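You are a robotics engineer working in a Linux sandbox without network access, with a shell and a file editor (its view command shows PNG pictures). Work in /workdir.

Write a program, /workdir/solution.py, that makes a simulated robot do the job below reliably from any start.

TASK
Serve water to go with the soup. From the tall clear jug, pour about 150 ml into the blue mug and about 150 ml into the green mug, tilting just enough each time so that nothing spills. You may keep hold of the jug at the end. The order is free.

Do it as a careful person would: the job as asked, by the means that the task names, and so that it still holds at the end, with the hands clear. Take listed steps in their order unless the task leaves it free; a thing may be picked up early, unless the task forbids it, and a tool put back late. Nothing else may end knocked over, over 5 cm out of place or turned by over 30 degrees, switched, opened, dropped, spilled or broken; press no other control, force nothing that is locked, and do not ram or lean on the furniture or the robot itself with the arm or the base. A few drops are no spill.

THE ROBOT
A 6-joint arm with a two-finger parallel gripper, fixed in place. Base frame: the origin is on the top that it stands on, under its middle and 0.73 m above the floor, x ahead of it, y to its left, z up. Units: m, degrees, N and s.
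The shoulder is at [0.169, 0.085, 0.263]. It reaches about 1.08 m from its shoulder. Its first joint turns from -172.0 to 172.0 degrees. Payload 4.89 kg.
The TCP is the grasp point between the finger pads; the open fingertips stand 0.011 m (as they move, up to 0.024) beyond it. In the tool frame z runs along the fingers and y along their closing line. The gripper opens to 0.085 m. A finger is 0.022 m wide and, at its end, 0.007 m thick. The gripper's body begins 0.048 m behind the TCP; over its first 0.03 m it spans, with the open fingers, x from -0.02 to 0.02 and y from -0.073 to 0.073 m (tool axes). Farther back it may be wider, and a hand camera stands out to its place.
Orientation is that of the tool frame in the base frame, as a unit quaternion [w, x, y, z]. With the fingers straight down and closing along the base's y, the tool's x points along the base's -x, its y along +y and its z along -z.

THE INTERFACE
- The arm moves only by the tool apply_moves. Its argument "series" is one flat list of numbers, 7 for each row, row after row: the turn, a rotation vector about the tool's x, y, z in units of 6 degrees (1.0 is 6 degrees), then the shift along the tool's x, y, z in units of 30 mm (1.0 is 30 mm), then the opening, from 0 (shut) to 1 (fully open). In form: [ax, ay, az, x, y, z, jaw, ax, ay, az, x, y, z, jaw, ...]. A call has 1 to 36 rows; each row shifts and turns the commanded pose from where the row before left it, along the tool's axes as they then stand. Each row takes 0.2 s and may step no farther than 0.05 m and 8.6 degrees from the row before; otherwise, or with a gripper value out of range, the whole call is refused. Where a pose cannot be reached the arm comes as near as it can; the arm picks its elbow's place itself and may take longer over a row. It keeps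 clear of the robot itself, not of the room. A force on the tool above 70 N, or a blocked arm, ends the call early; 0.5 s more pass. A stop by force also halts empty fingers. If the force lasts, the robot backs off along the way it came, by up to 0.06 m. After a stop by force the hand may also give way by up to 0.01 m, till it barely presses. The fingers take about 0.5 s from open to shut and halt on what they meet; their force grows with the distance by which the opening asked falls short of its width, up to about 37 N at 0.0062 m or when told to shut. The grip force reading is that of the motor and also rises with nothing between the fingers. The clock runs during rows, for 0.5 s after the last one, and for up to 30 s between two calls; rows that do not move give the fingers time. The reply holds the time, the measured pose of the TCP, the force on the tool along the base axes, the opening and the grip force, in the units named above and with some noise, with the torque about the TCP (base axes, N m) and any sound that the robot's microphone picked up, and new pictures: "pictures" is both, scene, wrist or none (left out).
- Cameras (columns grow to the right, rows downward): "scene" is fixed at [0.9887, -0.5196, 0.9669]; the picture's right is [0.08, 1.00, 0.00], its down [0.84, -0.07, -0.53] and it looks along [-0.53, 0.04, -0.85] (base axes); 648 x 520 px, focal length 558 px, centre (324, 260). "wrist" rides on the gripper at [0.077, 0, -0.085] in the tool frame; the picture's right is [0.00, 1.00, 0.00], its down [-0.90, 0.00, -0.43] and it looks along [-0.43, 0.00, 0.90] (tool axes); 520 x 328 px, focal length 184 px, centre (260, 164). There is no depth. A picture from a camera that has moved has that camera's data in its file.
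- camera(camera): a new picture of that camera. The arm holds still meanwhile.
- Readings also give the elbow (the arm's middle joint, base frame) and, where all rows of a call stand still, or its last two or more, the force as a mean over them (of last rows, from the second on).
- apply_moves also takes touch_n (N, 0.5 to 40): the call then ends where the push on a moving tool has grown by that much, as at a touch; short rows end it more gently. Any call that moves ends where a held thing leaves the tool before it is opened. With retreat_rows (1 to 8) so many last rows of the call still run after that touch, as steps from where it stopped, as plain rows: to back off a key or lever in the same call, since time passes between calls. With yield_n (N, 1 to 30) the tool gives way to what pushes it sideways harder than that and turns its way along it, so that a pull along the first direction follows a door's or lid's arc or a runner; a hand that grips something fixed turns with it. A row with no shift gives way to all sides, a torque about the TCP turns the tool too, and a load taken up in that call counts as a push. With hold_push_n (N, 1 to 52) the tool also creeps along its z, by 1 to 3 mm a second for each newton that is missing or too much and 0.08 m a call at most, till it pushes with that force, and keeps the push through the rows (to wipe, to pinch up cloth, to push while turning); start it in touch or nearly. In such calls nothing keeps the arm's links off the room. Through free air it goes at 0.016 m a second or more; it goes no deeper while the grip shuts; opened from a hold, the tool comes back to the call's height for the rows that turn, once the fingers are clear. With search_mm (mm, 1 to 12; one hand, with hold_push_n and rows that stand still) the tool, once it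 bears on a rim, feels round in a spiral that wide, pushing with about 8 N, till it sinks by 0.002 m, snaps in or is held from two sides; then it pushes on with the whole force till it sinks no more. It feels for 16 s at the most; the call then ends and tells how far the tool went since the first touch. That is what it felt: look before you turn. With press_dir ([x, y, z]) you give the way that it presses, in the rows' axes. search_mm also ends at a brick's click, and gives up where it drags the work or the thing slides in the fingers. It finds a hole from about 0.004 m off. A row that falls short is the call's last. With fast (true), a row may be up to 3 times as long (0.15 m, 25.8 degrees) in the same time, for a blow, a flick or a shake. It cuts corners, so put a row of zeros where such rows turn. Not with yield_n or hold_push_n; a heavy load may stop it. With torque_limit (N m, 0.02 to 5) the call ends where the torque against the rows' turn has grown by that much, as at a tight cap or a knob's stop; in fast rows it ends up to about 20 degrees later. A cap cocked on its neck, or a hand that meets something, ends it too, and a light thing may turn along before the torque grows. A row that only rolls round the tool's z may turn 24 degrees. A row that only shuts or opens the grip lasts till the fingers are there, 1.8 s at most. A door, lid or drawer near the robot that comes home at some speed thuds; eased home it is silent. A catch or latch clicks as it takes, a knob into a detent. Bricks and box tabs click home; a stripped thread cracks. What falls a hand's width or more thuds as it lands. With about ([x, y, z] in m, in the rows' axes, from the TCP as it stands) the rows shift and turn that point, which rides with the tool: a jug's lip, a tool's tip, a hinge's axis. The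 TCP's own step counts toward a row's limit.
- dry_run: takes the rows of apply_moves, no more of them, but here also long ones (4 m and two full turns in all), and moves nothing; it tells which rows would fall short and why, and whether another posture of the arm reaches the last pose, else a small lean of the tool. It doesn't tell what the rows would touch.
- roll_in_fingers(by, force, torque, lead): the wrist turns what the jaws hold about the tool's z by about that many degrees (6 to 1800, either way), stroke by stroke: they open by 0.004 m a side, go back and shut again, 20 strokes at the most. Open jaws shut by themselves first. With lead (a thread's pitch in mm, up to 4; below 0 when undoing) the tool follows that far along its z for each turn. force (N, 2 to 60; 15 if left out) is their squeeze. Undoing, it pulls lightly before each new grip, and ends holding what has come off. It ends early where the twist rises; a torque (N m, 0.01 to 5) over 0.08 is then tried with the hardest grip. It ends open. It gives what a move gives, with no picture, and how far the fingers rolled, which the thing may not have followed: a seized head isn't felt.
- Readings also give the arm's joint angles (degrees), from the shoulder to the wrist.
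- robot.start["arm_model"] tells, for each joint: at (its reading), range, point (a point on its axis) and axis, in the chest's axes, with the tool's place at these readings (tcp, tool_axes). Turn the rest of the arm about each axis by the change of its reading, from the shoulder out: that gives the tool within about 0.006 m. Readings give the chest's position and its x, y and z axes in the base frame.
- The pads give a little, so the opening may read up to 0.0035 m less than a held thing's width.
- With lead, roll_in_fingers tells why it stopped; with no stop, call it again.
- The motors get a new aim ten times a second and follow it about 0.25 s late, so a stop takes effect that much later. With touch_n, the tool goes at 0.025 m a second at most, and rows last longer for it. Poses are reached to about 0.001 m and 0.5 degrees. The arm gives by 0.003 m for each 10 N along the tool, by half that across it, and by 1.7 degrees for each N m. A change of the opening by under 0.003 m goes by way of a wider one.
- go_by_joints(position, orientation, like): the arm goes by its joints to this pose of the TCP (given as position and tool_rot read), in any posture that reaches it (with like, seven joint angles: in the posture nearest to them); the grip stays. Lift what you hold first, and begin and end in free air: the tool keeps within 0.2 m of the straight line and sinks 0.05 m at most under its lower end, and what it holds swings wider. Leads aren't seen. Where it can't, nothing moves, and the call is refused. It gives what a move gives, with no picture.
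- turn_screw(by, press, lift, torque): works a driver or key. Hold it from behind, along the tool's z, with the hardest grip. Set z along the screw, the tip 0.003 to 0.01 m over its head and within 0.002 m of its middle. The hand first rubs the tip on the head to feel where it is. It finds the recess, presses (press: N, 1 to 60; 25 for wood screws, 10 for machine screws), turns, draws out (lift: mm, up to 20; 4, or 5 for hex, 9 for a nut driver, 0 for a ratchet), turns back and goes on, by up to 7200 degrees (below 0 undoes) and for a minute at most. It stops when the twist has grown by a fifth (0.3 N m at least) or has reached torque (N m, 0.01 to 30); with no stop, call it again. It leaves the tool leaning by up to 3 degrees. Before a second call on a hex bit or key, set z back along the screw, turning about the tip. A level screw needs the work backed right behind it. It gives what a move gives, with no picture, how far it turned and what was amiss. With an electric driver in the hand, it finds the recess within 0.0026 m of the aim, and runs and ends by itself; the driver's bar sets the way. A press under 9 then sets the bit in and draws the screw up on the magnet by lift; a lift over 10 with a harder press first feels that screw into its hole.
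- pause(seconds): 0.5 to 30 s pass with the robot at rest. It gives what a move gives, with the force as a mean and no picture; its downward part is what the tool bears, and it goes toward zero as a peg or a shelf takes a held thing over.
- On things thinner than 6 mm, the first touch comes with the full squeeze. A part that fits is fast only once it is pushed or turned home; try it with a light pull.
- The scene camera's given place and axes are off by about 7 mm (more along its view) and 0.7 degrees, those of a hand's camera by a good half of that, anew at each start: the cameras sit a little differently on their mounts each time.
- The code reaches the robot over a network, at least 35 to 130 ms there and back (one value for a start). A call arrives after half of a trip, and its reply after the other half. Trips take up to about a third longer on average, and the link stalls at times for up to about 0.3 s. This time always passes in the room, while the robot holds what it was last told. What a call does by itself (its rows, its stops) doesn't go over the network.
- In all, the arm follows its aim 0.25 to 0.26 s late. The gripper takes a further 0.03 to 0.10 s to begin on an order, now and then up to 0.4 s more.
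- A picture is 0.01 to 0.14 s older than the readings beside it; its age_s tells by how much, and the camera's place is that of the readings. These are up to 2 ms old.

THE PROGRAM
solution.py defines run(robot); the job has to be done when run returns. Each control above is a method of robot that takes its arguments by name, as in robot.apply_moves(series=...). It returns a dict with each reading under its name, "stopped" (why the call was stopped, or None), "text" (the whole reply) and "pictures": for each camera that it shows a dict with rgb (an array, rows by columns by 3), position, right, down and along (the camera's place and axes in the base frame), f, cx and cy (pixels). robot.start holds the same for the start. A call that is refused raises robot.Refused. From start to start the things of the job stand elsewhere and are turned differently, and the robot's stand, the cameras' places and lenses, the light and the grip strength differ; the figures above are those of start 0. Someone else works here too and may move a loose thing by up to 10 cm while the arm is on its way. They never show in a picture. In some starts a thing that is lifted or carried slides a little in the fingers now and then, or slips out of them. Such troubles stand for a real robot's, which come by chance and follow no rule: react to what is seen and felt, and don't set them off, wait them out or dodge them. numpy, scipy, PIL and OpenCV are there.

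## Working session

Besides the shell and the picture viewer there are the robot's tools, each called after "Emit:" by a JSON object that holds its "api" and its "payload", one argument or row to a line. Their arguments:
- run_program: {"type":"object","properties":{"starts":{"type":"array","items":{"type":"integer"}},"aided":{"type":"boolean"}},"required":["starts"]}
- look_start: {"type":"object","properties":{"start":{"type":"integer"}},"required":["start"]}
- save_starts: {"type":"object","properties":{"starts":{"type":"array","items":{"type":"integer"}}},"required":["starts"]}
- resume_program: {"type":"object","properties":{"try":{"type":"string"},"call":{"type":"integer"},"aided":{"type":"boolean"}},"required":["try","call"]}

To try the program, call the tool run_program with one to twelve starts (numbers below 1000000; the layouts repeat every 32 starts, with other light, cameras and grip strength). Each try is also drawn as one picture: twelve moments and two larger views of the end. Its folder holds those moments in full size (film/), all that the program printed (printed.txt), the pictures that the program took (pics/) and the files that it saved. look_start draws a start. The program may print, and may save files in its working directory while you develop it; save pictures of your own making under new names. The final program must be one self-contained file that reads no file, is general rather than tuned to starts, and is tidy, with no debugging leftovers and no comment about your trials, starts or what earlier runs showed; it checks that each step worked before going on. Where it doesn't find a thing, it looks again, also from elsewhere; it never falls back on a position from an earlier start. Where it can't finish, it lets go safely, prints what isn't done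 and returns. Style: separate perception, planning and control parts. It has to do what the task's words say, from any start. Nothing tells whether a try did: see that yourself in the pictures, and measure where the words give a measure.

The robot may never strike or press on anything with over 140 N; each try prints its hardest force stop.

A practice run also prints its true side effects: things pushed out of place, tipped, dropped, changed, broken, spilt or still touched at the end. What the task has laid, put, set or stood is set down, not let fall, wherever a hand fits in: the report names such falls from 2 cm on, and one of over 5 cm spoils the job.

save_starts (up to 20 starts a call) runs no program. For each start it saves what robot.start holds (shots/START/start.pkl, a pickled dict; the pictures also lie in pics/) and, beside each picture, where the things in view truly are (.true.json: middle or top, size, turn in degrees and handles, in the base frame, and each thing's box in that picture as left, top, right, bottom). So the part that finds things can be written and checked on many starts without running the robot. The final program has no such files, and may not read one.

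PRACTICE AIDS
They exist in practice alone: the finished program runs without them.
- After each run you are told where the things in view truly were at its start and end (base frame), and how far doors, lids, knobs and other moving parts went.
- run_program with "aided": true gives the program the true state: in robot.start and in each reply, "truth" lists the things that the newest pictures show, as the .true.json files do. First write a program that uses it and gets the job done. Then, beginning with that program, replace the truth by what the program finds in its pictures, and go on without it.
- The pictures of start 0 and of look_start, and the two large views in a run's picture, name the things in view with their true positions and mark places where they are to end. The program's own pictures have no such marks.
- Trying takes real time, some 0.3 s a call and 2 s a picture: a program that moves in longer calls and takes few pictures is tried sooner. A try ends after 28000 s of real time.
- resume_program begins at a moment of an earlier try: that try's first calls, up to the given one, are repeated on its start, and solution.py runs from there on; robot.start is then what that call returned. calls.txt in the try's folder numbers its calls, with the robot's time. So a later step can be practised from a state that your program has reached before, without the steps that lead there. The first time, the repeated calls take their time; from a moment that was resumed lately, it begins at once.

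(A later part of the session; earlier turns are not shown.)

```bash
cd /workdir && ls -la . src dev runs && wc -l src/*.py && cat src/10_geometry.py
```

```text
.:
total 80
drwxr-xr-x  9 agent agent  4096 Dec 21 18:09 .
drwxr-xr-x 22 root  root   4096 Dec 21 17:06 ..
drwxr-xr-x  2 agent agent  4096 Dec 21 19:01 dev
drwxr-xr-x  2 agent agent  4096 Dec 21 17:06 pics
drwxr-xr-x 41 agent agent  4096 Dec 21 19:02 runs
drwxr-xr-x 42 agent agent  4096 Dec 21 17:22 shots
-rw-r--r--  1 agent agent 44034 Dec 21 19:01 solution.py
drwxr-xr-x  2 agent agent  4096 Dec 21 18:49 src
drwxr-xr-x  3 agent agent  4096 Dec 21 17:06 start0
drwxr-xr-x  2 agent agent  4096 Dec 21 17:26 v

dev:
total 140
drwxr-xr-x 2 agent agent 4096 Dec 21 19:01 .
drwxr-xr-x 9 agent agent 4096 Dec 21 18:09 ..
-rw-r--r-- 1 agent agent 2484 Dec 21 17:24 base.py
-rw-r--r-- 1 agent agent 1210 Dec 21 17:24 e1.py
-rw-r--r-- 1 agent agent 1467 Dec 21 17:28 e2.py
-rw-r--r-- 1 agent agent 1486 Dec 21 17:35 e3.py
-rw-r--r-- 1 agent agent   99 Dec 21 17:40 e4.py
-rw-r--r-- 1 agent agent  347 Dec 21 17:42 e5.py
-rw-r--r-- 1 agent agent 2778 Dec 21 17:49 e6.py
-rw-r--r-- 1 agent agent 4271 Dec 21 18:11 e7.py
-rw-r--r-- 1 agent agent 4659 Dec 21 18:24 e8.py
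-rw-r--r-- 1 agent agent 1683 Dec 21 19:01 e9.py
-rw-r--r-- 1 agent agent 3414 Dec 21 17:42 exp.py
-rw-r--r-- 1 agent agent 1587 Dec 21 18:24 head.py
-rw-r--r-- 1 agent agent 1416 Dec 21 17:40 kin.py
-rw-r--r-- 1 agent agent 1086 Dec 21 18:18 lay.py
-rw-r--r-- 1 agent agent 2460 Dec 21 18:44 lib.py
-rw-r--r-- 1 agent agent  658 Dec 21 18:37 p1.py
-rw-r--r-- 1 agent agent 1027 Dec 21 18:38 p2.py
-rw-r--r-- 1 agent agent 1976 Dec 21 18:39 p3.py
-rw-r--r-- 1 agent agent 1234 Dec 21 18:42 p4.py
-rw-r--r-- 1 agent agent  985 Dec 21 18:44 p5.py
-rw-r--r-- 1 agent agent  541 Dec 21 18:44 p6.py
-rw-r--r-- 1 agent agent  920 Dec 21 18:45 p7.py
-rw-r--r-- 1 agent agent 1204 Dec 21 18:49 q1.py
-rw-r--r-- 1 agent agent 1349 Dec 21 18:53 q2.py
-rw-r--r-- 1 agent agent 1396 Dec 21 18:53 q3.py
-rw-r--r-- 1 agent agent 2493 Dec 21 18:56 q4.py
-rw-r--r-- 1 agent agent  919 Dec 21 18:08 t1.py
-rw-r--r-- 1 agent agent 1188 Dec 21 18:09 t2.py
-rw-r--r-- 1 agent agent  968 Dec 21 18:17 t3.py
-rw-r--r-- 1 agent agent  380 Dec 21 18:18 v1.py
-rw-r--r-- 1 agent agent 1206 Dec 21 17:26 vis.py

runs:
total 164
drwxr-xr-x 41 agent agent 4096 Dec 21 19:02 .
drwxr-xr-x  9 agent agent 4096 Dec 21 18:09 ..
drwxr-xr-x  4 agent agent 4096 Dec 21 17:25 003_start24
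drwxr-xr-x  4 agent agent 4096 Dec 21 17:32 004_start5
drwxr-xr-x  4 agent agent 4096 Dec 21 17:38 005_start2
drwxr-xr-x  4 agent agent 4096 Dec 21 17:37 005_start5
drwxr-xr-x  4 agent agent 4096 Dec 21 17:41 006_start0
drwxr-xr-x  4 agent agent 4096 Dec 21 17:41 006_start2
drwxr-xr-x  4 agent agent 4096 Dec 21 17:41 006_start34
drwxr-xr-x  4 agent agent 4096 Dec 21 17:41 006_start5
drwxr-xr-x  4 agent agent 4096 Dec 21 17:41 006_start66
drwxr-xr-x  4 agent agent 4096 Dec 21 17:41 006_start98
drwxr-xr-x  4 agent agent 4096 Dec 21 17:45 007_start2
drwxr-xr-x  4 agent agent 4096 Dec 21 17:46 007_start66
drwxr-xr-x  4 agent agent 4096 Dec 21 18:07 008_start2
drwxr-xr-x  4 agent agent 4096 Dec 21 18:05 008_start98
drwxr-xr-x  4 agent agent 4096 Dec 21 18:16 009_start13
drwxr-xr-x  4 agent agent 4096 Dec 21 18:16 009_start26
drwxr-xr-x  4 agent agent 4096 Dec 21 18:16 009_start29
drwxr-xr-x  4 agent agent 4096 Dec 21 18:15 009_start3
drwxr-xr-x  4 agent agent 4096 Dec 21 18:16 009_start34
drwxr-xr-x  4 agent agent 4096 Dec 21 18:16 009_start35
drwxr-xr-x  4 agent agent 4096 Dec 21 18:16 009_start36
drwxr-xr-x  4 agent agent 4096 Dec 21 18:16 009_start4
drwxr-xr-x  4 agent agent 4096 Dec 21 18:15 009_start45
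drwxr-xr-x  4 agent agent 4096 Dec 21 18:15 009_start61
drwxr-xr-x  4 agent agent 4096 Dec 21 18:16 009_start7
drwxr-xr-x  4 agent agent 4096 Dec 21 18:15 009_start8
drwxr-xr-x  4 agent agent 4096 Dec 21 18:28 010_start0
drwxr-xr-x  4 agent agent 4096 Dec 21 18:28 010_start12
drwxr-xr-x  4 agent agent 4096 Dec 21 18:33 010_start13
drwxr-xr-x  4 agent agent 4096 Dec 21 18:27 010_start14
drwxr-xr-x  4 agent agent 4096 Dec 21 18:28 010_start18
drwxr-xr-x  4 agent agent 4096 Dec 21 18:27 010_start21
drwxr-xr-x  4 agent agent 4096 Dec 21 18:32 010_start35
drwxr-xr-x  4 agent agent 4096 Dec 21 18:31 010_start4
drwxr-xr-x  4 agent agent 4096 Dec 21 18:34 010_start45
drwxr-xr-x  4 agent agent 4096 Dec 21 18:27 010_start61
drwxr-xr-x  4 agent agent 4096 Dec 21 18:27 010_start8
drwxr-xr-x  4 agent agent 4096 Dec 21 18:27 010_start9
drwxr-xr-x  4 agent agent 4096 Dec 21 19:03 011_start0

src:
total 56
drwxr-xr-x 2 agent agent  4096 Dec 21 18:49 .
drwxr-xr-x 9 agent agent  4096 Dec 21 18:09 ..
-rw-r--r-- 1 agent agent  9628 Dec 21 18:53 10_geometry.py
-rw-r--r-- 1 agent agent  6684 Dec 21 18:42 20_camera.py
-rw-r--r-- 1 agent agent  7218 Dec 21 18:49 22_things.py
-rw-r--r-- 1 agent agent  1087 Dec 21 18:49 24_world.py
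-rw-r--r-- 1 agent agent 16147 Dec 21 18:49 30_planning.py
  229 src/10_geometry.py
  137 src/20_camera.py
  149 src/22_things.py
   24 src/24_world.py
  308 src/30_planning.py
  847 total
"""Pour about 150 ml of water from the jug into the blue mug and into the green mug.

The filled jug is too heavy to be pinched across its handle: it would swing round between the pads.
So the hand comes from the side and clamps the handle with one finger through its loop, and the jug
is carried tilted, where it nearly balances in that grip.  The amount poured is weighed at the wrist.

Parts: geometry and models, perception, planning, control, and the job itself.
Lengths are in metres, angles in degrees and volumes in millilitres unless a name says otherwise.
"""
import itertools
from dataclasses import dataclass, replace
from functools import cached_property

import cv2
import numpy as np
from scipy import ndimage
from scipy.optimize import least_squares, minimize
from scipy.spatial.transform import Rotation

# ======================================================================================================
# Geometry and models
# ======================================================================================================

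X, Y, Z = np.eye(3)


def unit(v):
    return v / np.linalg.norm(v, axis=-1, keepdims=True)


def wrap(degrees):
    return (degrees + 180.0) % 360.0 - 180.0


def heading(degrees):
    """Level unit vectors that point in these directions."""
    a = np.radians(degrees)
    return np.stack([np.cos(a), np.sin(a), np.zeros_like(a)], axis=-1)


def bearing(v):
    return np.degrees(np.arctan2(v[..., 1], v[..., 0]))


def turn(axis, degrees):
    """4x4 rotations about an axis through the origin, one for each angle."""
    a = np.radians(np.asarray(degrees, float))[..., None, None]
    k = np.zeros((4, 4))
    k[:3, :3] = np.cross(np.eye(3), axis)
    return np.eye(4) + np.sin(a) * k + (1 - np.cos(a)) * (k @ k)


def shift(v):
    """4x4 translations, one for each vector."""
    v = np.asarray(v, float)
    pose = np.broadcast_to(np.eye(4), v.shape[:-1] + (4, 4)).copy()
    pose[..., :3, 3] = v
    return pose


def frame(origin, z, x):
    """The pose with this z axis whose x axis is as near to x as can be."""
    z = unit(z)
    x = unit(x - z * (x @ z))
    pose = shift(origin)
    pose[:3, :3] = np.column_stack([x, np.cross(z, x), z])
    return pose


def place(pose, points):
    """Points (n, 3) given in the poses' own axes, in the outer frame."""
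    return points @ np.swapaxes(pose[..., :3, :3], -1, -2) + pose[..., None, :3, 3]


def rotation_between(a, b):
    """The rotation vector (degrees, in the axes of a) that takes pose a to pose b."""
    return Rotation.from_matrix(a[:3, :3].T @ b[:3, :3]).as_rotvec(degrees=True)


def ease(n):
    """n fractions from just over 0 to 1 that start and end slowly."""
    return (1 - np.cos(np.pi * np.arange(1, n + 1) / n)) / 2


def straight(a, b, step=0.03, angle=6.0):
    """Poses on the straight way from a (left out) to b."""
    twist = rotation_between(a, b)
    way = b[:3, 3] - a[:3, 3]
    n = int(max(np.linalg.norm(way) / step, np.linalg.norm(twist) / angle)) + 1
    t = np.arange(1, n + 1)[:, None] / n
    poses = shift(a[:3, 3] + t * way)
    poses[:, :3, :3] = a[:3, :3] @ Rotation.from_rotvec(t * twist, degrees=True).as_matrix()
    return poses


def ring(radius, z, n):
    return heading(np.arange(n) * 360.0 / n) * radius + z * Z


class Jug:
    """The jug's shape.  Its frame: origin under the body's axis, x toward the handle, z up."""
    HEIGHT = 0.21
    FOOT = 0.0505           # radius of the edge that it stands on
    WALL = np.array([(0.000, FOOT), (0.006, 0.055), (0.020, 0.058), (0.050, 0.0595), (0.090, 0.0575),
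                     (0.130, 0.053), (0.170, 0.049), (0.210, 0.050)])            # height, radius
    STRAP = np.array([(0.064, 0.186), (0.081, 0.181), (0.095, 0.169), (0.1035, 0.155), (0.105, 0.140),
                      (0.1005, 0.118), (0.092, 0.098), (0.082, 0.078), (0.068, 0.064)])  # x, z of its middle
    LIP = np.array([-0.0635, 0.0, HEIGHT])
    RIM_RADIUS = 0.0486
    RIM_Z = 0.2095

    @staticmethod
    def rim(n, grown=0.0):
        """Points round the rim: a circle that is drawn out to the spout."""
        angle = np.arange(n) * 360.0 / n
        radius = Jug.RIM_RADIUS + grown + 0.013 * np.exp(-((angle - 180.0) / 20.7) ** 2)
        return heading(angle) * radius[:, None] + Jug.RIM_Z * Z

    @staticmethod
    def hull():
        """Points on the outside, as spheres (x, y, z, radius)."""
        heights = np.linspace(0, Jug.HEIGHT, 8)
        rings = [ring(np.interp(z, *Jug.WALL.T), z, 12) for z in heights]
        points = np.vstack(rings + [Jug.LIP])
        strap = np.insert(Jug.STRAP[::2], 1, 0.0, axis=1)
        return np.vstack([np.c_[points, np.zeros(len(points))], np.c_[strap, np.full(len(strap), 0.012)]])

    @staticmethod
    def depth(tilt):
        """How far the jug's lowest point lies under its origin when it is tilted toward the spout."""
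        a = np.radians(np.asarray(tilt, float))[..., None]
        return np.max(Jug.WALL[:, 1] * np.sin(a) - Jug.WALL[:, 0] * np.cos(a), axis=-1)


class Mug:
    RADIUS = 0.039
    HEIGHT = 0.095
    REACH = 0.078           # from its axis to the end of its handle


class Tumbler:
    RADIUS = 0.039
    HEIGHT = 0.092


def chain(start, end, radius, n):
    """n spheres in a row."""
    return np.c_[np.linspace(start, end, n), np.full(n, radius)]


class ArmModel:
    """Kinematics and outline of the six-joint arm, with the link lengths that the robot reports."""
    HAND = np.vstack([
        chain((0, 0, -0.26), (0, 0, -0.10), 0.043, 7),             # last link and the gripper's base
        chain((0, -0.052, -0.062), (0, 0.052, -0.062), 0.024, 5),  # knuckles
        [(0.080, 0, -0.097, 0.026), (0.050, 0, -0.110, 0.016),     # camera and its bracket
         (-0.050, 0, -0.098, 0.026)]])                             # box on the other side
    FINGERS = np.vstack([chain((0, s * 0.038, -0.035), (0, s * 0.026, 0.012), 0.014, 3) for s in (-1, 1)])
    PLATE = np.array([(-0.115, -0.240, 0.0), (0.160, 0.115, 0.112)])      # corners of the stand
    MAST = (-0.080, -0.185, 0.035)                                        # x, y, radius

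    def __init__(self, start):
        model = start["arm_model"]
        points, axes = np.array(model["point"]), np.array(model["axis"])

        def across(v, axis):
            return np.linalg.norm(np.cross(v, axis))

        self.shoulder = np.array(start["chest position"]) + points[0]
        self.upper = across(points[3] - points[1], axes[1])
        self.fore = across(points[4] - points[3], axes[1])
        self.side = (points[5] - points[0]) @ axes[1]
        self.link = across(points[6] - points[5], axes[6])
        self.hand = (np.array(model["tcp"]) - points[5]) @ axes[6]
        self.limits = np.delete(np.array(model["range"]), 2, axis=0)

    def joints(self, poses, branch):
        """Joint angles for tool poses with the wrist bent to one side (branch +1 or -1); NaN out of reach."""
        wrist = poses[..., :3, 3] - self.hand * poses[..., :3, 2] - self.shoulder
        with np.errstate(invalid="ignore"):
            out = np.sqrt(wrist[..., 0] ** 2 + wrist[..., 1] ** 2 - self.side ** 2)
            q1 = bearing(wrist) - np.degrees(np.arctan2(self.side, out))
            m = turn(Z, -q1) @ poses @ turn(Y, 180.0)
            q5 = branch * np.degrees(np.arccos(np.clip(-m[..., 1, 2], -1, 1)))
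            pitch = np.arctan2(branch * m[..., 0, 2], branch * m[..., 2, 2])
            q6 = -bearing((turn(X, q5 - 90.0) @ turn(Y, -np.degrees(pitch)) @ m)[..., 0])
            a, b = out - self.link * np.cos(pitch), wrist[..., 2] + self.link * np.sin(pitch)
            q3 = np.arccos((a * a + b * b - self.upper ** 2 - self.fore ** 2) / (2 * self.upper * self.fore))
            q2 = np.arctan2(a, b) - np.arctan2(self.fore * np.sin(q3), self.upper + self.fore * np.cos(q3))
            q4 = (np.degrees(q2 + q3 - pitch) - self.limits[3, 0]) % 360.0 + self.limits[3, 0]
        return np.stack([q1, np.degrees(q2), np.degrees(q3), q4, q5, q6], axis=-1)

    def _links(self, q):
        """The frames of the upper arm, forearm, wrist and tool."""
        upper = shift(self.shoulder) @ turn(Z, q[..., 0]) @ turn(Y, q[..., 1])
        fore = upper @ shift(self.upper * Z) @ turn(Y, q[..., 2])
        wrist = fore @ shift(self.fore * Z + self.side * Y) @ turn(Y, -q[..., 3])
        tool = (wrist @ shift(self.link * X) @ turn(X, 90.0 - q[..., 4]) @ turn(Z, -q[..., 5])
                @ turn(Y, 180.0) @ shift(self.hand * Z))
        return upper, fore, wrist, tool

    def tool(self, q):
        return self._links(q)[-1]

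    def spheres(self, q):
        """Spheres (..., n, 4) that cover the upper arm, the forearm, the wrist and the hand."""
        shapes = (chain((0, 0.135, 0), (0, 0.135, self.upper), 0.062, 8),
                  np.vstack([[(0, 0.01, 0, 0.066)], chain((0, 0.007, 0.06), (0, 0.007, self.fore), 0.043, 9)]),
                  np.vstack([chain((0, -0.155, 0), (0, -0.04, 0), 0.045, 4),
                             chain((-0.02, 0, 0), (0.06, 0, 0), 0.044, 3)]),
                  np.vstack([self.HAND, self.FINGERS]))
        return [carry_spheres(link, shape) for link, shape in zip(self._links(q), shapes)]


def carry_spheres(poses, spheres):
    centres = place(poses, spheres[..., :3])
    return np.concatenate([centres, np.broadcast_to(spheres[..., 3:], centres.shape[:-1] + (1,))], axis=-1)


def joint_readings(reply):
    return np.delete(np.array(reply["joint angles"], float), 2)


def tool_pose(reply):
    pose = shift(reply["position"])
    pose[:3, :3] = Rotation.from_quat(np.roll(reply["tool_rot"], -1)).as_matrix()
    return pose
```

```bash
cd /workdir && cat src/20_camera.py src/22_things.py src/24_world.py
```

```text
# ======================================================================================================
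# Perception
# ======================================================================================================

class View:
    """A picture and its camera's pose: x to the picture's right, y down, z along the line of sight."""

    def __init__(self, name, picture, mount=np.eye(4)):
        self.name = name
        self.rgb = np.asarray(picture["rgb"], np.float32)
        self.stated = frame(picture["position"], np.array(picture["along"]), np.array(picture["right"]))
        self.pose = self.stated @ mount
        self.focal = picture["f"]
        self.centre = np.array([picture["cx"], picture["cy"]]) - 0.5
        self.value = self.rgb.max(axis=2)
        self.open = self._clear_of_fingers() if name == "wrist" else np.ones(self.value.shape, np.float32)

    @property
    def eye(self):
        return self.pose[:3, 3]

    def _clear_of_fingers(self):
        """1 except on and beside the dark shapes that reach into the picture from below."""
        dark = ndimage.binary_opening(self.value < 0.4 * np.percentile(self.value, 80), iterations=2)
        dark[:int(self.centre[1])] = False
        parts, _ = ndimage.label(dark)
        fingers = np.isin(parts, parts[-4][parts[-4] > 0])
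        return (ndimage.distance_transform_edt(~fingers) > 5).astype(np.float32)

    def project(self, points):
        local = (points - self.eye) @ self.pose[:3, :3]
        depth = np.where(local[..., 2:] > 0.005, local[..., 2:], 1e-6)
        return np.clip(self.centre + self.focal * local[..., :2] / depth, -9999, 9999)

    def sample(self, image, points):
        """The image's values where the points are seen; 0 outside the picture."""
        pixels = self.project(points).astype(np.float32)
        flat = pixels.reshape(-1, 2)
        padded = np.resize(flat, (len(flat) // 1000 + 1, 1000, 2))
        values = cv2.remap(image, padded, None, cv2.INTER_LINEAR)
        return values.reshape((-1,) + image.shape[2:])[:len(flat)].reshape(pixels.shape[:-1] + image.shape[2:])

    @cached_property
    def pattern(self):
        """Brightness in which the cloth's print stands out."""
        return self.rgb[..., 1].copy()

    @cached_property
    def dark_lines(self):
        """0 to 1: how much a pixel lies on a thin dark line, as a glass rim shows."""
        value = cv2.GaussianBlur(self.value, (0, 0), 0.6)
        around = cv2.morphologyEx(value, cv2.MORPH_CLOSE, cv2.getStructuringElement(cv2.MORPH_ELLIPSE, (7, 7)))
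        return np.tanh(3.0 * (around - value) / (around + 25.0)) * self.open

    @cached_property
    def colours(self):
        """0 to 1 for each mug: how much a pixel has its colour, once the light's tint is taken out."""
        white = np.percentile(self.rgb[::4, ::4], 90, axis=(0, 1))
        r, g, b = np.moveaxis(self.rgb * (white.max() / white), 2, 0)
        purity = {"blue": (b - np.maximum(r, g)) / (b + 10), "green": (g - np.maximum(r, b)) / (g + 10)}
        return {name: np.clip((p - 0.14) / 0.14, 0, 1).astype(np.float32) * self.open for name, p in purity.items()}


class Grid:
    """Square cells on a level plane."""

    def __init__(self, low, high, cell):
        self.low, self.cell = np.array(low[:2], float), cell
        x, y = np.meshgrid(np.arange(low[0], high[0], cell), np.arange(low[1], high[1], cell), indexing="ij")
        self.points = np.stack([x, y, np.zeros_like(x)], axis=-1)
        self.shape = x.shape

    def index(self, points):
        """Fractional cell indices (2, ...) of points."""
        return np.moveaxis((points[..., :2] - self.low) / self.cell, -1, 0)


def small_motion(v):
    """The pose for a shift v[:3] and a rotation vector v[3:] (degrees)."""
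    pose = shift(v[:3])
    pose[:3, :3] = Rotation.from_rotvec(v[3:], degrees=True).as_matrix()
    return pose


def peak_of(scores):
    """The place of an array's largest value, to a fraction of a cell, or None if it lies at the border."""
    i, j = np.unravel_index(np.argmax(scores), scores.shape)
    if not (0 < i < scores.shape[0] - 1 and 0 < j < scores.shape[1] - 1):
        return None
    before, after = scores[[i - 1, i], [j, j - 1]], scores[[i + 1, i], [j, j + 1]]
    return np.array([i, j]) + 0.5 * (before - after) / (before + after - 2 * scores[i, j] - 1e-9)


def cloth_matches(views, grid, half=16, search=16):
    """Patches of the table's top that two views share: (first view, second view, where each puts it)."""
    plans = [view.sample(view.pattern, grid.points) for view in views]
    usable = [ndimage.minimum_filter(view.sample(view.open, grid.points), 2 * half) > 0.5 for view in views]
    reach = half + search
    spots = itertools.product(*(range(reach, n - reach, 2 * half) for n in grid.shape))
    for (i, j), (a, b) in itertools.product(spots, itertools.combinations(range(len(views)), 2)):
        patch = plans[a][i - half:i + half, j - half:j + half]
        if not (usable[a][i, j] and usable[b][i, j]) or patch.std() < 5:
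            continue
        scores = cv2.matchTemplate(plans[b][i - reach:i + reach, j - reach:j + reach], patch, cv2.TM_CCOEFF_NORMED)
        peak = peak_of(scores)
        if peak is not None and scores.max() > 0.75:
            yield a, b, grid.points[i, j], grid.points[i, j] + np.r_[(peak - search) * grid.cell, 0]


def calibrate(views, grid):
    """Each camera's error on its mount, found by making all views agree on the table's top."""
    names = sorted({view.name for view in views})
    matches = list(cloth_matches(views, grid))
    if len(matches) < 30:
        return {name: np.eye(4) for name in names}
    first, second, here, there = map(np.array, zip(*matches))
    stated = np.array([view.stated for view in views])
    poses = np.array([view.pose for view in views])
    camera = np.array([names.index(view.name) for view in views])
    rays = [np.einsum("nji,nj->ni", poses[k, :3, :3], p - poses[k, :3, 3]) for k, p in ((first, here), (second, there))]
    spread = np.tile([0.006] * 3 + [0.6] * 3, len(names))

    def mounts(v):
        return np.array([small_motion(part) for part in (v * spread).reshape(-1, 6)])

    def misfit(v):
        trial = stated @ mounts(v)[camera]
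        hits = []
        for k, ray in zip((first, second), rays):
            way, eye = np.einsum("nij,nj->ni", trial[k, :3, :3], ray), trial[k, :3, 3]
            hits.append((eye - way * eye[:, 2:] / way[:, 2:])[:, :2])
        return np.r_[(hits[0] - hits[1]).ravel() / 0.001, v]

    rough = least_squares(misfit, np.zeros(len(spread)), loss="soft_l1").x
    return dict(zip(names, mounts(least_squares(misfit, rough, loss="cauchy").x)))


def polish(score, start, steps):
    """The parameters near start at which score is greatest, and that score."""
    start, steps = np.array(start, float), np.array(steps, float)
    simplex = np.vstack([np.zeros(len(start)), np.eye(len(start))])
    best = minimize(lambda v: -score(start + v * steps), simplex[0], method="Nelder-Mead",
                    options={"initial_simplex": simplex, "xatol": 0.03, "fatol": 1e-3})
    return start + best.x * steps, -best.fun


def summits(scores, grid, apart, count):
    """The grid's points with the highest scores that are no nearer to each other than apart."""
    tops = np.argwhere((scores == ndimage.maximum_filter(scores, int(2 * apart / grid.cell) + 1)) & (scores > 0))
    return [grid.points[tuple(top)] for top in sorted(tops, key=lambda top: -scores[tuple(top)])[:count]]


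def darkness(views, points):
    """How clearly the views agree that a thin dark line runs through the points."""
    seen = sum(view.sample(view.open, points) for view in views)
    return sum(view.sample(view.dark_lines, points) for view in views) / np.maximum(seen, 0.4 * len(views) + 0.1)


def round_rims(views, grid, radius, height, count):
    """The likeliest places of upright glasses with such a rim."""
    reach = int(radius / grid.cell) + 8
    off = np.hypot(*np.mgrid[-reach:reach + 1, -reach:reach + 1]) * grid.cell - radius
    on, near = np.exp(-(off / 0.002) ** 2), np.exp(-(off / 0.008) ** 2)
    scores = cv2.filter2D(darkness(views, grid.points + height * Z), -1, on / on.sum() - near / near.sum())
    return summits(scores, grid, 0.02, count)


def standing(x, y, yaw):
    return shift(np.stack(np.broadcast_arrays(x, y, 0.0), axis=-1)) @ turn(Z, yaw)


def rim_score(views, poses, rims):
    """How much darker the first outline is than the two that run beside it."""
    on, inside, outside = (darkness(views, place(poses, rim)).mean(axis=-1) for rim in rims)
    return on - (inside + outside) / 2


JUG_RIMS = [Jug.rim(120, grown) for grown in (0.0, -0.005, 0.005)]
TUMBLER_RIMS = [ring(Tumbler.RADIUS + grown, Tumbler.HEIGHT, 60) for grown in (0.0, -0.007, 0.007)]


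def find_jug(views, grid):
    """The pose of the standing jug, told by its rim and spout, and how clear the match is."""
    found = []
    yaws = np.arange(0.0, 360.0, 10.0)
    for centre in round_rims(views, grid, Jug.RIM_RADIUS, Jug.RIM_Z, 4):
        yaw = yaws[np.argmax(rim_score(views, standing(*centre[:2], yaws), JUG_RIMS))]
        found.append(polish(lambda v: rim_score(views, standing(*v), JUG_RIMS), (*centre[:2], yaw), (0.002, 0.002, 6)))
    if not found:
        return None, 0.0
    best, score = max(found, key=lambda item: item[1])
    return standing(*best), score


def find_tumblers(views, grid):
    centres = round_rims(views, grid, Tumbler.RADIUS, Tumbler.HEIGHT, 8)
    return [(centre, rim_score(views, shift(centre), TUMBLER_RIMS)) for centre in centres]


def mug_samples():
    """Points (toward the camera, across, up) that show a mug's colour, and points round them that don't."""
    side = heading(np.linspace(-70, 70, 7))
    wall = np.vstack([side * Mug.RADIUS + z * Z for z in np.linspace(0.012, Mug.HEIGHT - 0.007, 5)])
    mouth = np.vstack([side * r + Mug.HEIGHT * Z for r in (Mug.RADIUS - 0.003, 0.02)])
    beside = [(0, s * (Mug.RADIUS + 0.005), z) for s in (-1, 1) for z in (0.01, 0.035, 0.06, 0.085)]
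    return wall, mouth, np.vstack([beside, side * (Mug.RADIUS + 0.003)])


MUG_SAMPLES = mug_samples()


def mug_score(views, colour, centres):
    """Near 1 where the views show a mug of this colour, and the share of a full view that this rests on."""
    total = weight = 0.0
    for view in views:
        toward = view.eye - centres
        slant = np.clip(3 * (np.hypot(toward[..., 0], toward[..., 1]) - Mug.RADIUS) / view.eye[2], 0, 1)
        poses = shift(centres) @ turn(Z, bearing(toward))
        shares, seen = [], []
        for samples in MUG_SAMPLES:
            points = place(poses, samples)
            seen.append(view.sample(view.open, points).mean(axis=-1))
            shares.append(view.sample(view.colours[colour], points).mean(axis=-1) / (seen[-1] + 0.01))
        share = slant * np.min(seen, axis=0)
        total, weight = total + share * (shares[0] - shares[1] - shares[2]), weight + share
    return total / np.maximum(weight, 0.25 * len(views) + 0.15), weight


def find_mug(views, colour, grid):
    """Where the mug of this colour stands, and how clear the match is."""
    likely = sum(view.sample(view.colours[colour], grid.points + Mug.HEIGHT / 2 * Z) for view in views) > 0.3
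    likely = ndimage.binary_dilation(likely, iterations=int(0.03 / grid.cell))
    scores = np.zeros(grid.shape)
    if likely.any():
        scores[likely] = mug_score(views, colour, grid.points[likely])[0]
    found = [polish(lambda v: mug_score(views, colour, np.r_[v, 0])[0], centre[:2], (0.005, 0.005))
             for centre in summits(scores, grid, 0.04, 2)]
    if not found:
        return None, 0.0
    best, score = max(found, key=lambda item: item[1])
    return np.r_[best, 0], score


def bare_cloth(views, grid):
    """For each view, the cells where it shows the same print as another view, and so the table's top."""
    def size(length):
        return (int(length / grid.cell) | 1,) * 2

    def blurred(image, length):
        return cv2.GaussianBlur(image, (0, 0), length / grid.cell)

    prints = []
    for view in views:
        plan = np.log(blurred(view.sample(view.pattern, grid.points), 0.003) + 10)
        plan = np.clip(plan - blurred(plan, 0.008), -0.06, 0.06)
        plan *= cv2.erode(view.sample(view.open, grid.points), np.ones(size(0.015)))
        prints.append(plan / np.sqrt(cv2.blur(plan * plan, size(0.04)) + 0.008 ** 2))
    agreed = np.zeros((len(views),) + grid.shape, bool)
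    for a, b in itertools.combinations(range(len(views)), 2):
        if np.linalg.norm(views[a].eye - views[b].eye) > 0.12:
            agreed[[a, b]] |= cv2.blur(prints[a] * prints[b], size(0.04)) > 0.62
    disc = cv2.getStructuringElement(cv2.MORPH_ELLIPSE, size(0.022))
    return [cv2.erode(cv2.morphologyEx(cells.astype(np.uint8), cv2.MORPH_CLOSE, disc), disc) for cells in agreed]


def map_table(views, fine, grid, tallest=0.17):
    """The cells known to be table, and for each cell a height that nothing opaque there stands above."""
    bare = bare_cloth(views, fine)

    def lookup(cells, points):
        return ndimage.map_coordinates(cells, fine.index(points), order=0) > 0

    seen = ndimage.binary_opening(lookup(np.sum(bare, axis=0) // 3, grid.points), iterations=1)
    parts, count = ndimage.label(seen)
    top = parts == 1 + np.argmax(np.bincount(parts.ravel(), minlength=count + 2)[1:])
    table = np.zeros(grid.shape, np.uint8)
    if top.any():
        cv2.fillConvexPoly(table, cv2.convexHull(np.argwhere(top)[:, ::-1].astype(np.int32)), 1)
    heights = np.full(grid.shape, tallest)
    for z in np.arange(tallest - 0.01, -0.001, -0.01):
        for view, cells in zip(views, bare):
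            landing = view.eye + (grid.points + z * Z - view.eye) * view.eye[2] / (view.eye[2] - z)
            heights[lookup(cells, landing)] = max(z, 0.0)
    return table > 0, heights


@dataclass
class World:
    """What has been found on the table."""
    grid: Grid
    table: np.ndarray       # the cells that are table
    clutter: np.ndarray     # for each cell the height of things other than those below
    jug: np.ndarray         # its pose while it stands
    mugs: dict              # colour: the middle of its foot
    tumblers: list
    lookout: np.ndarray     # where the fixed camera is


def clutter_of(grid, table, heights, known):
    """The heights without the known things (centre, radius), carried on beyond the part of the table in view."""
    heights = heights.copy()
    for centre, radius in known:
        heights[np.linalg.norm(grid.points - centre, axis=-1) < radius] = 0
    beside_stand = np.all((grid.points > ArmModel.PLATE[0] - 0.04) & (grid.points < ArmModel.PLATE[1] + 0.04), axis=-1)
    heights[beside_stand] = 0
    heights = ndimage.grey_opening(heights, size=3)
    inner = ndimage.binary_erosion(table, iterations=3)
    return heights[tuple(ndimage.distance_transform_edt(~inner, return_distances=False, return_indices=True))]
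```

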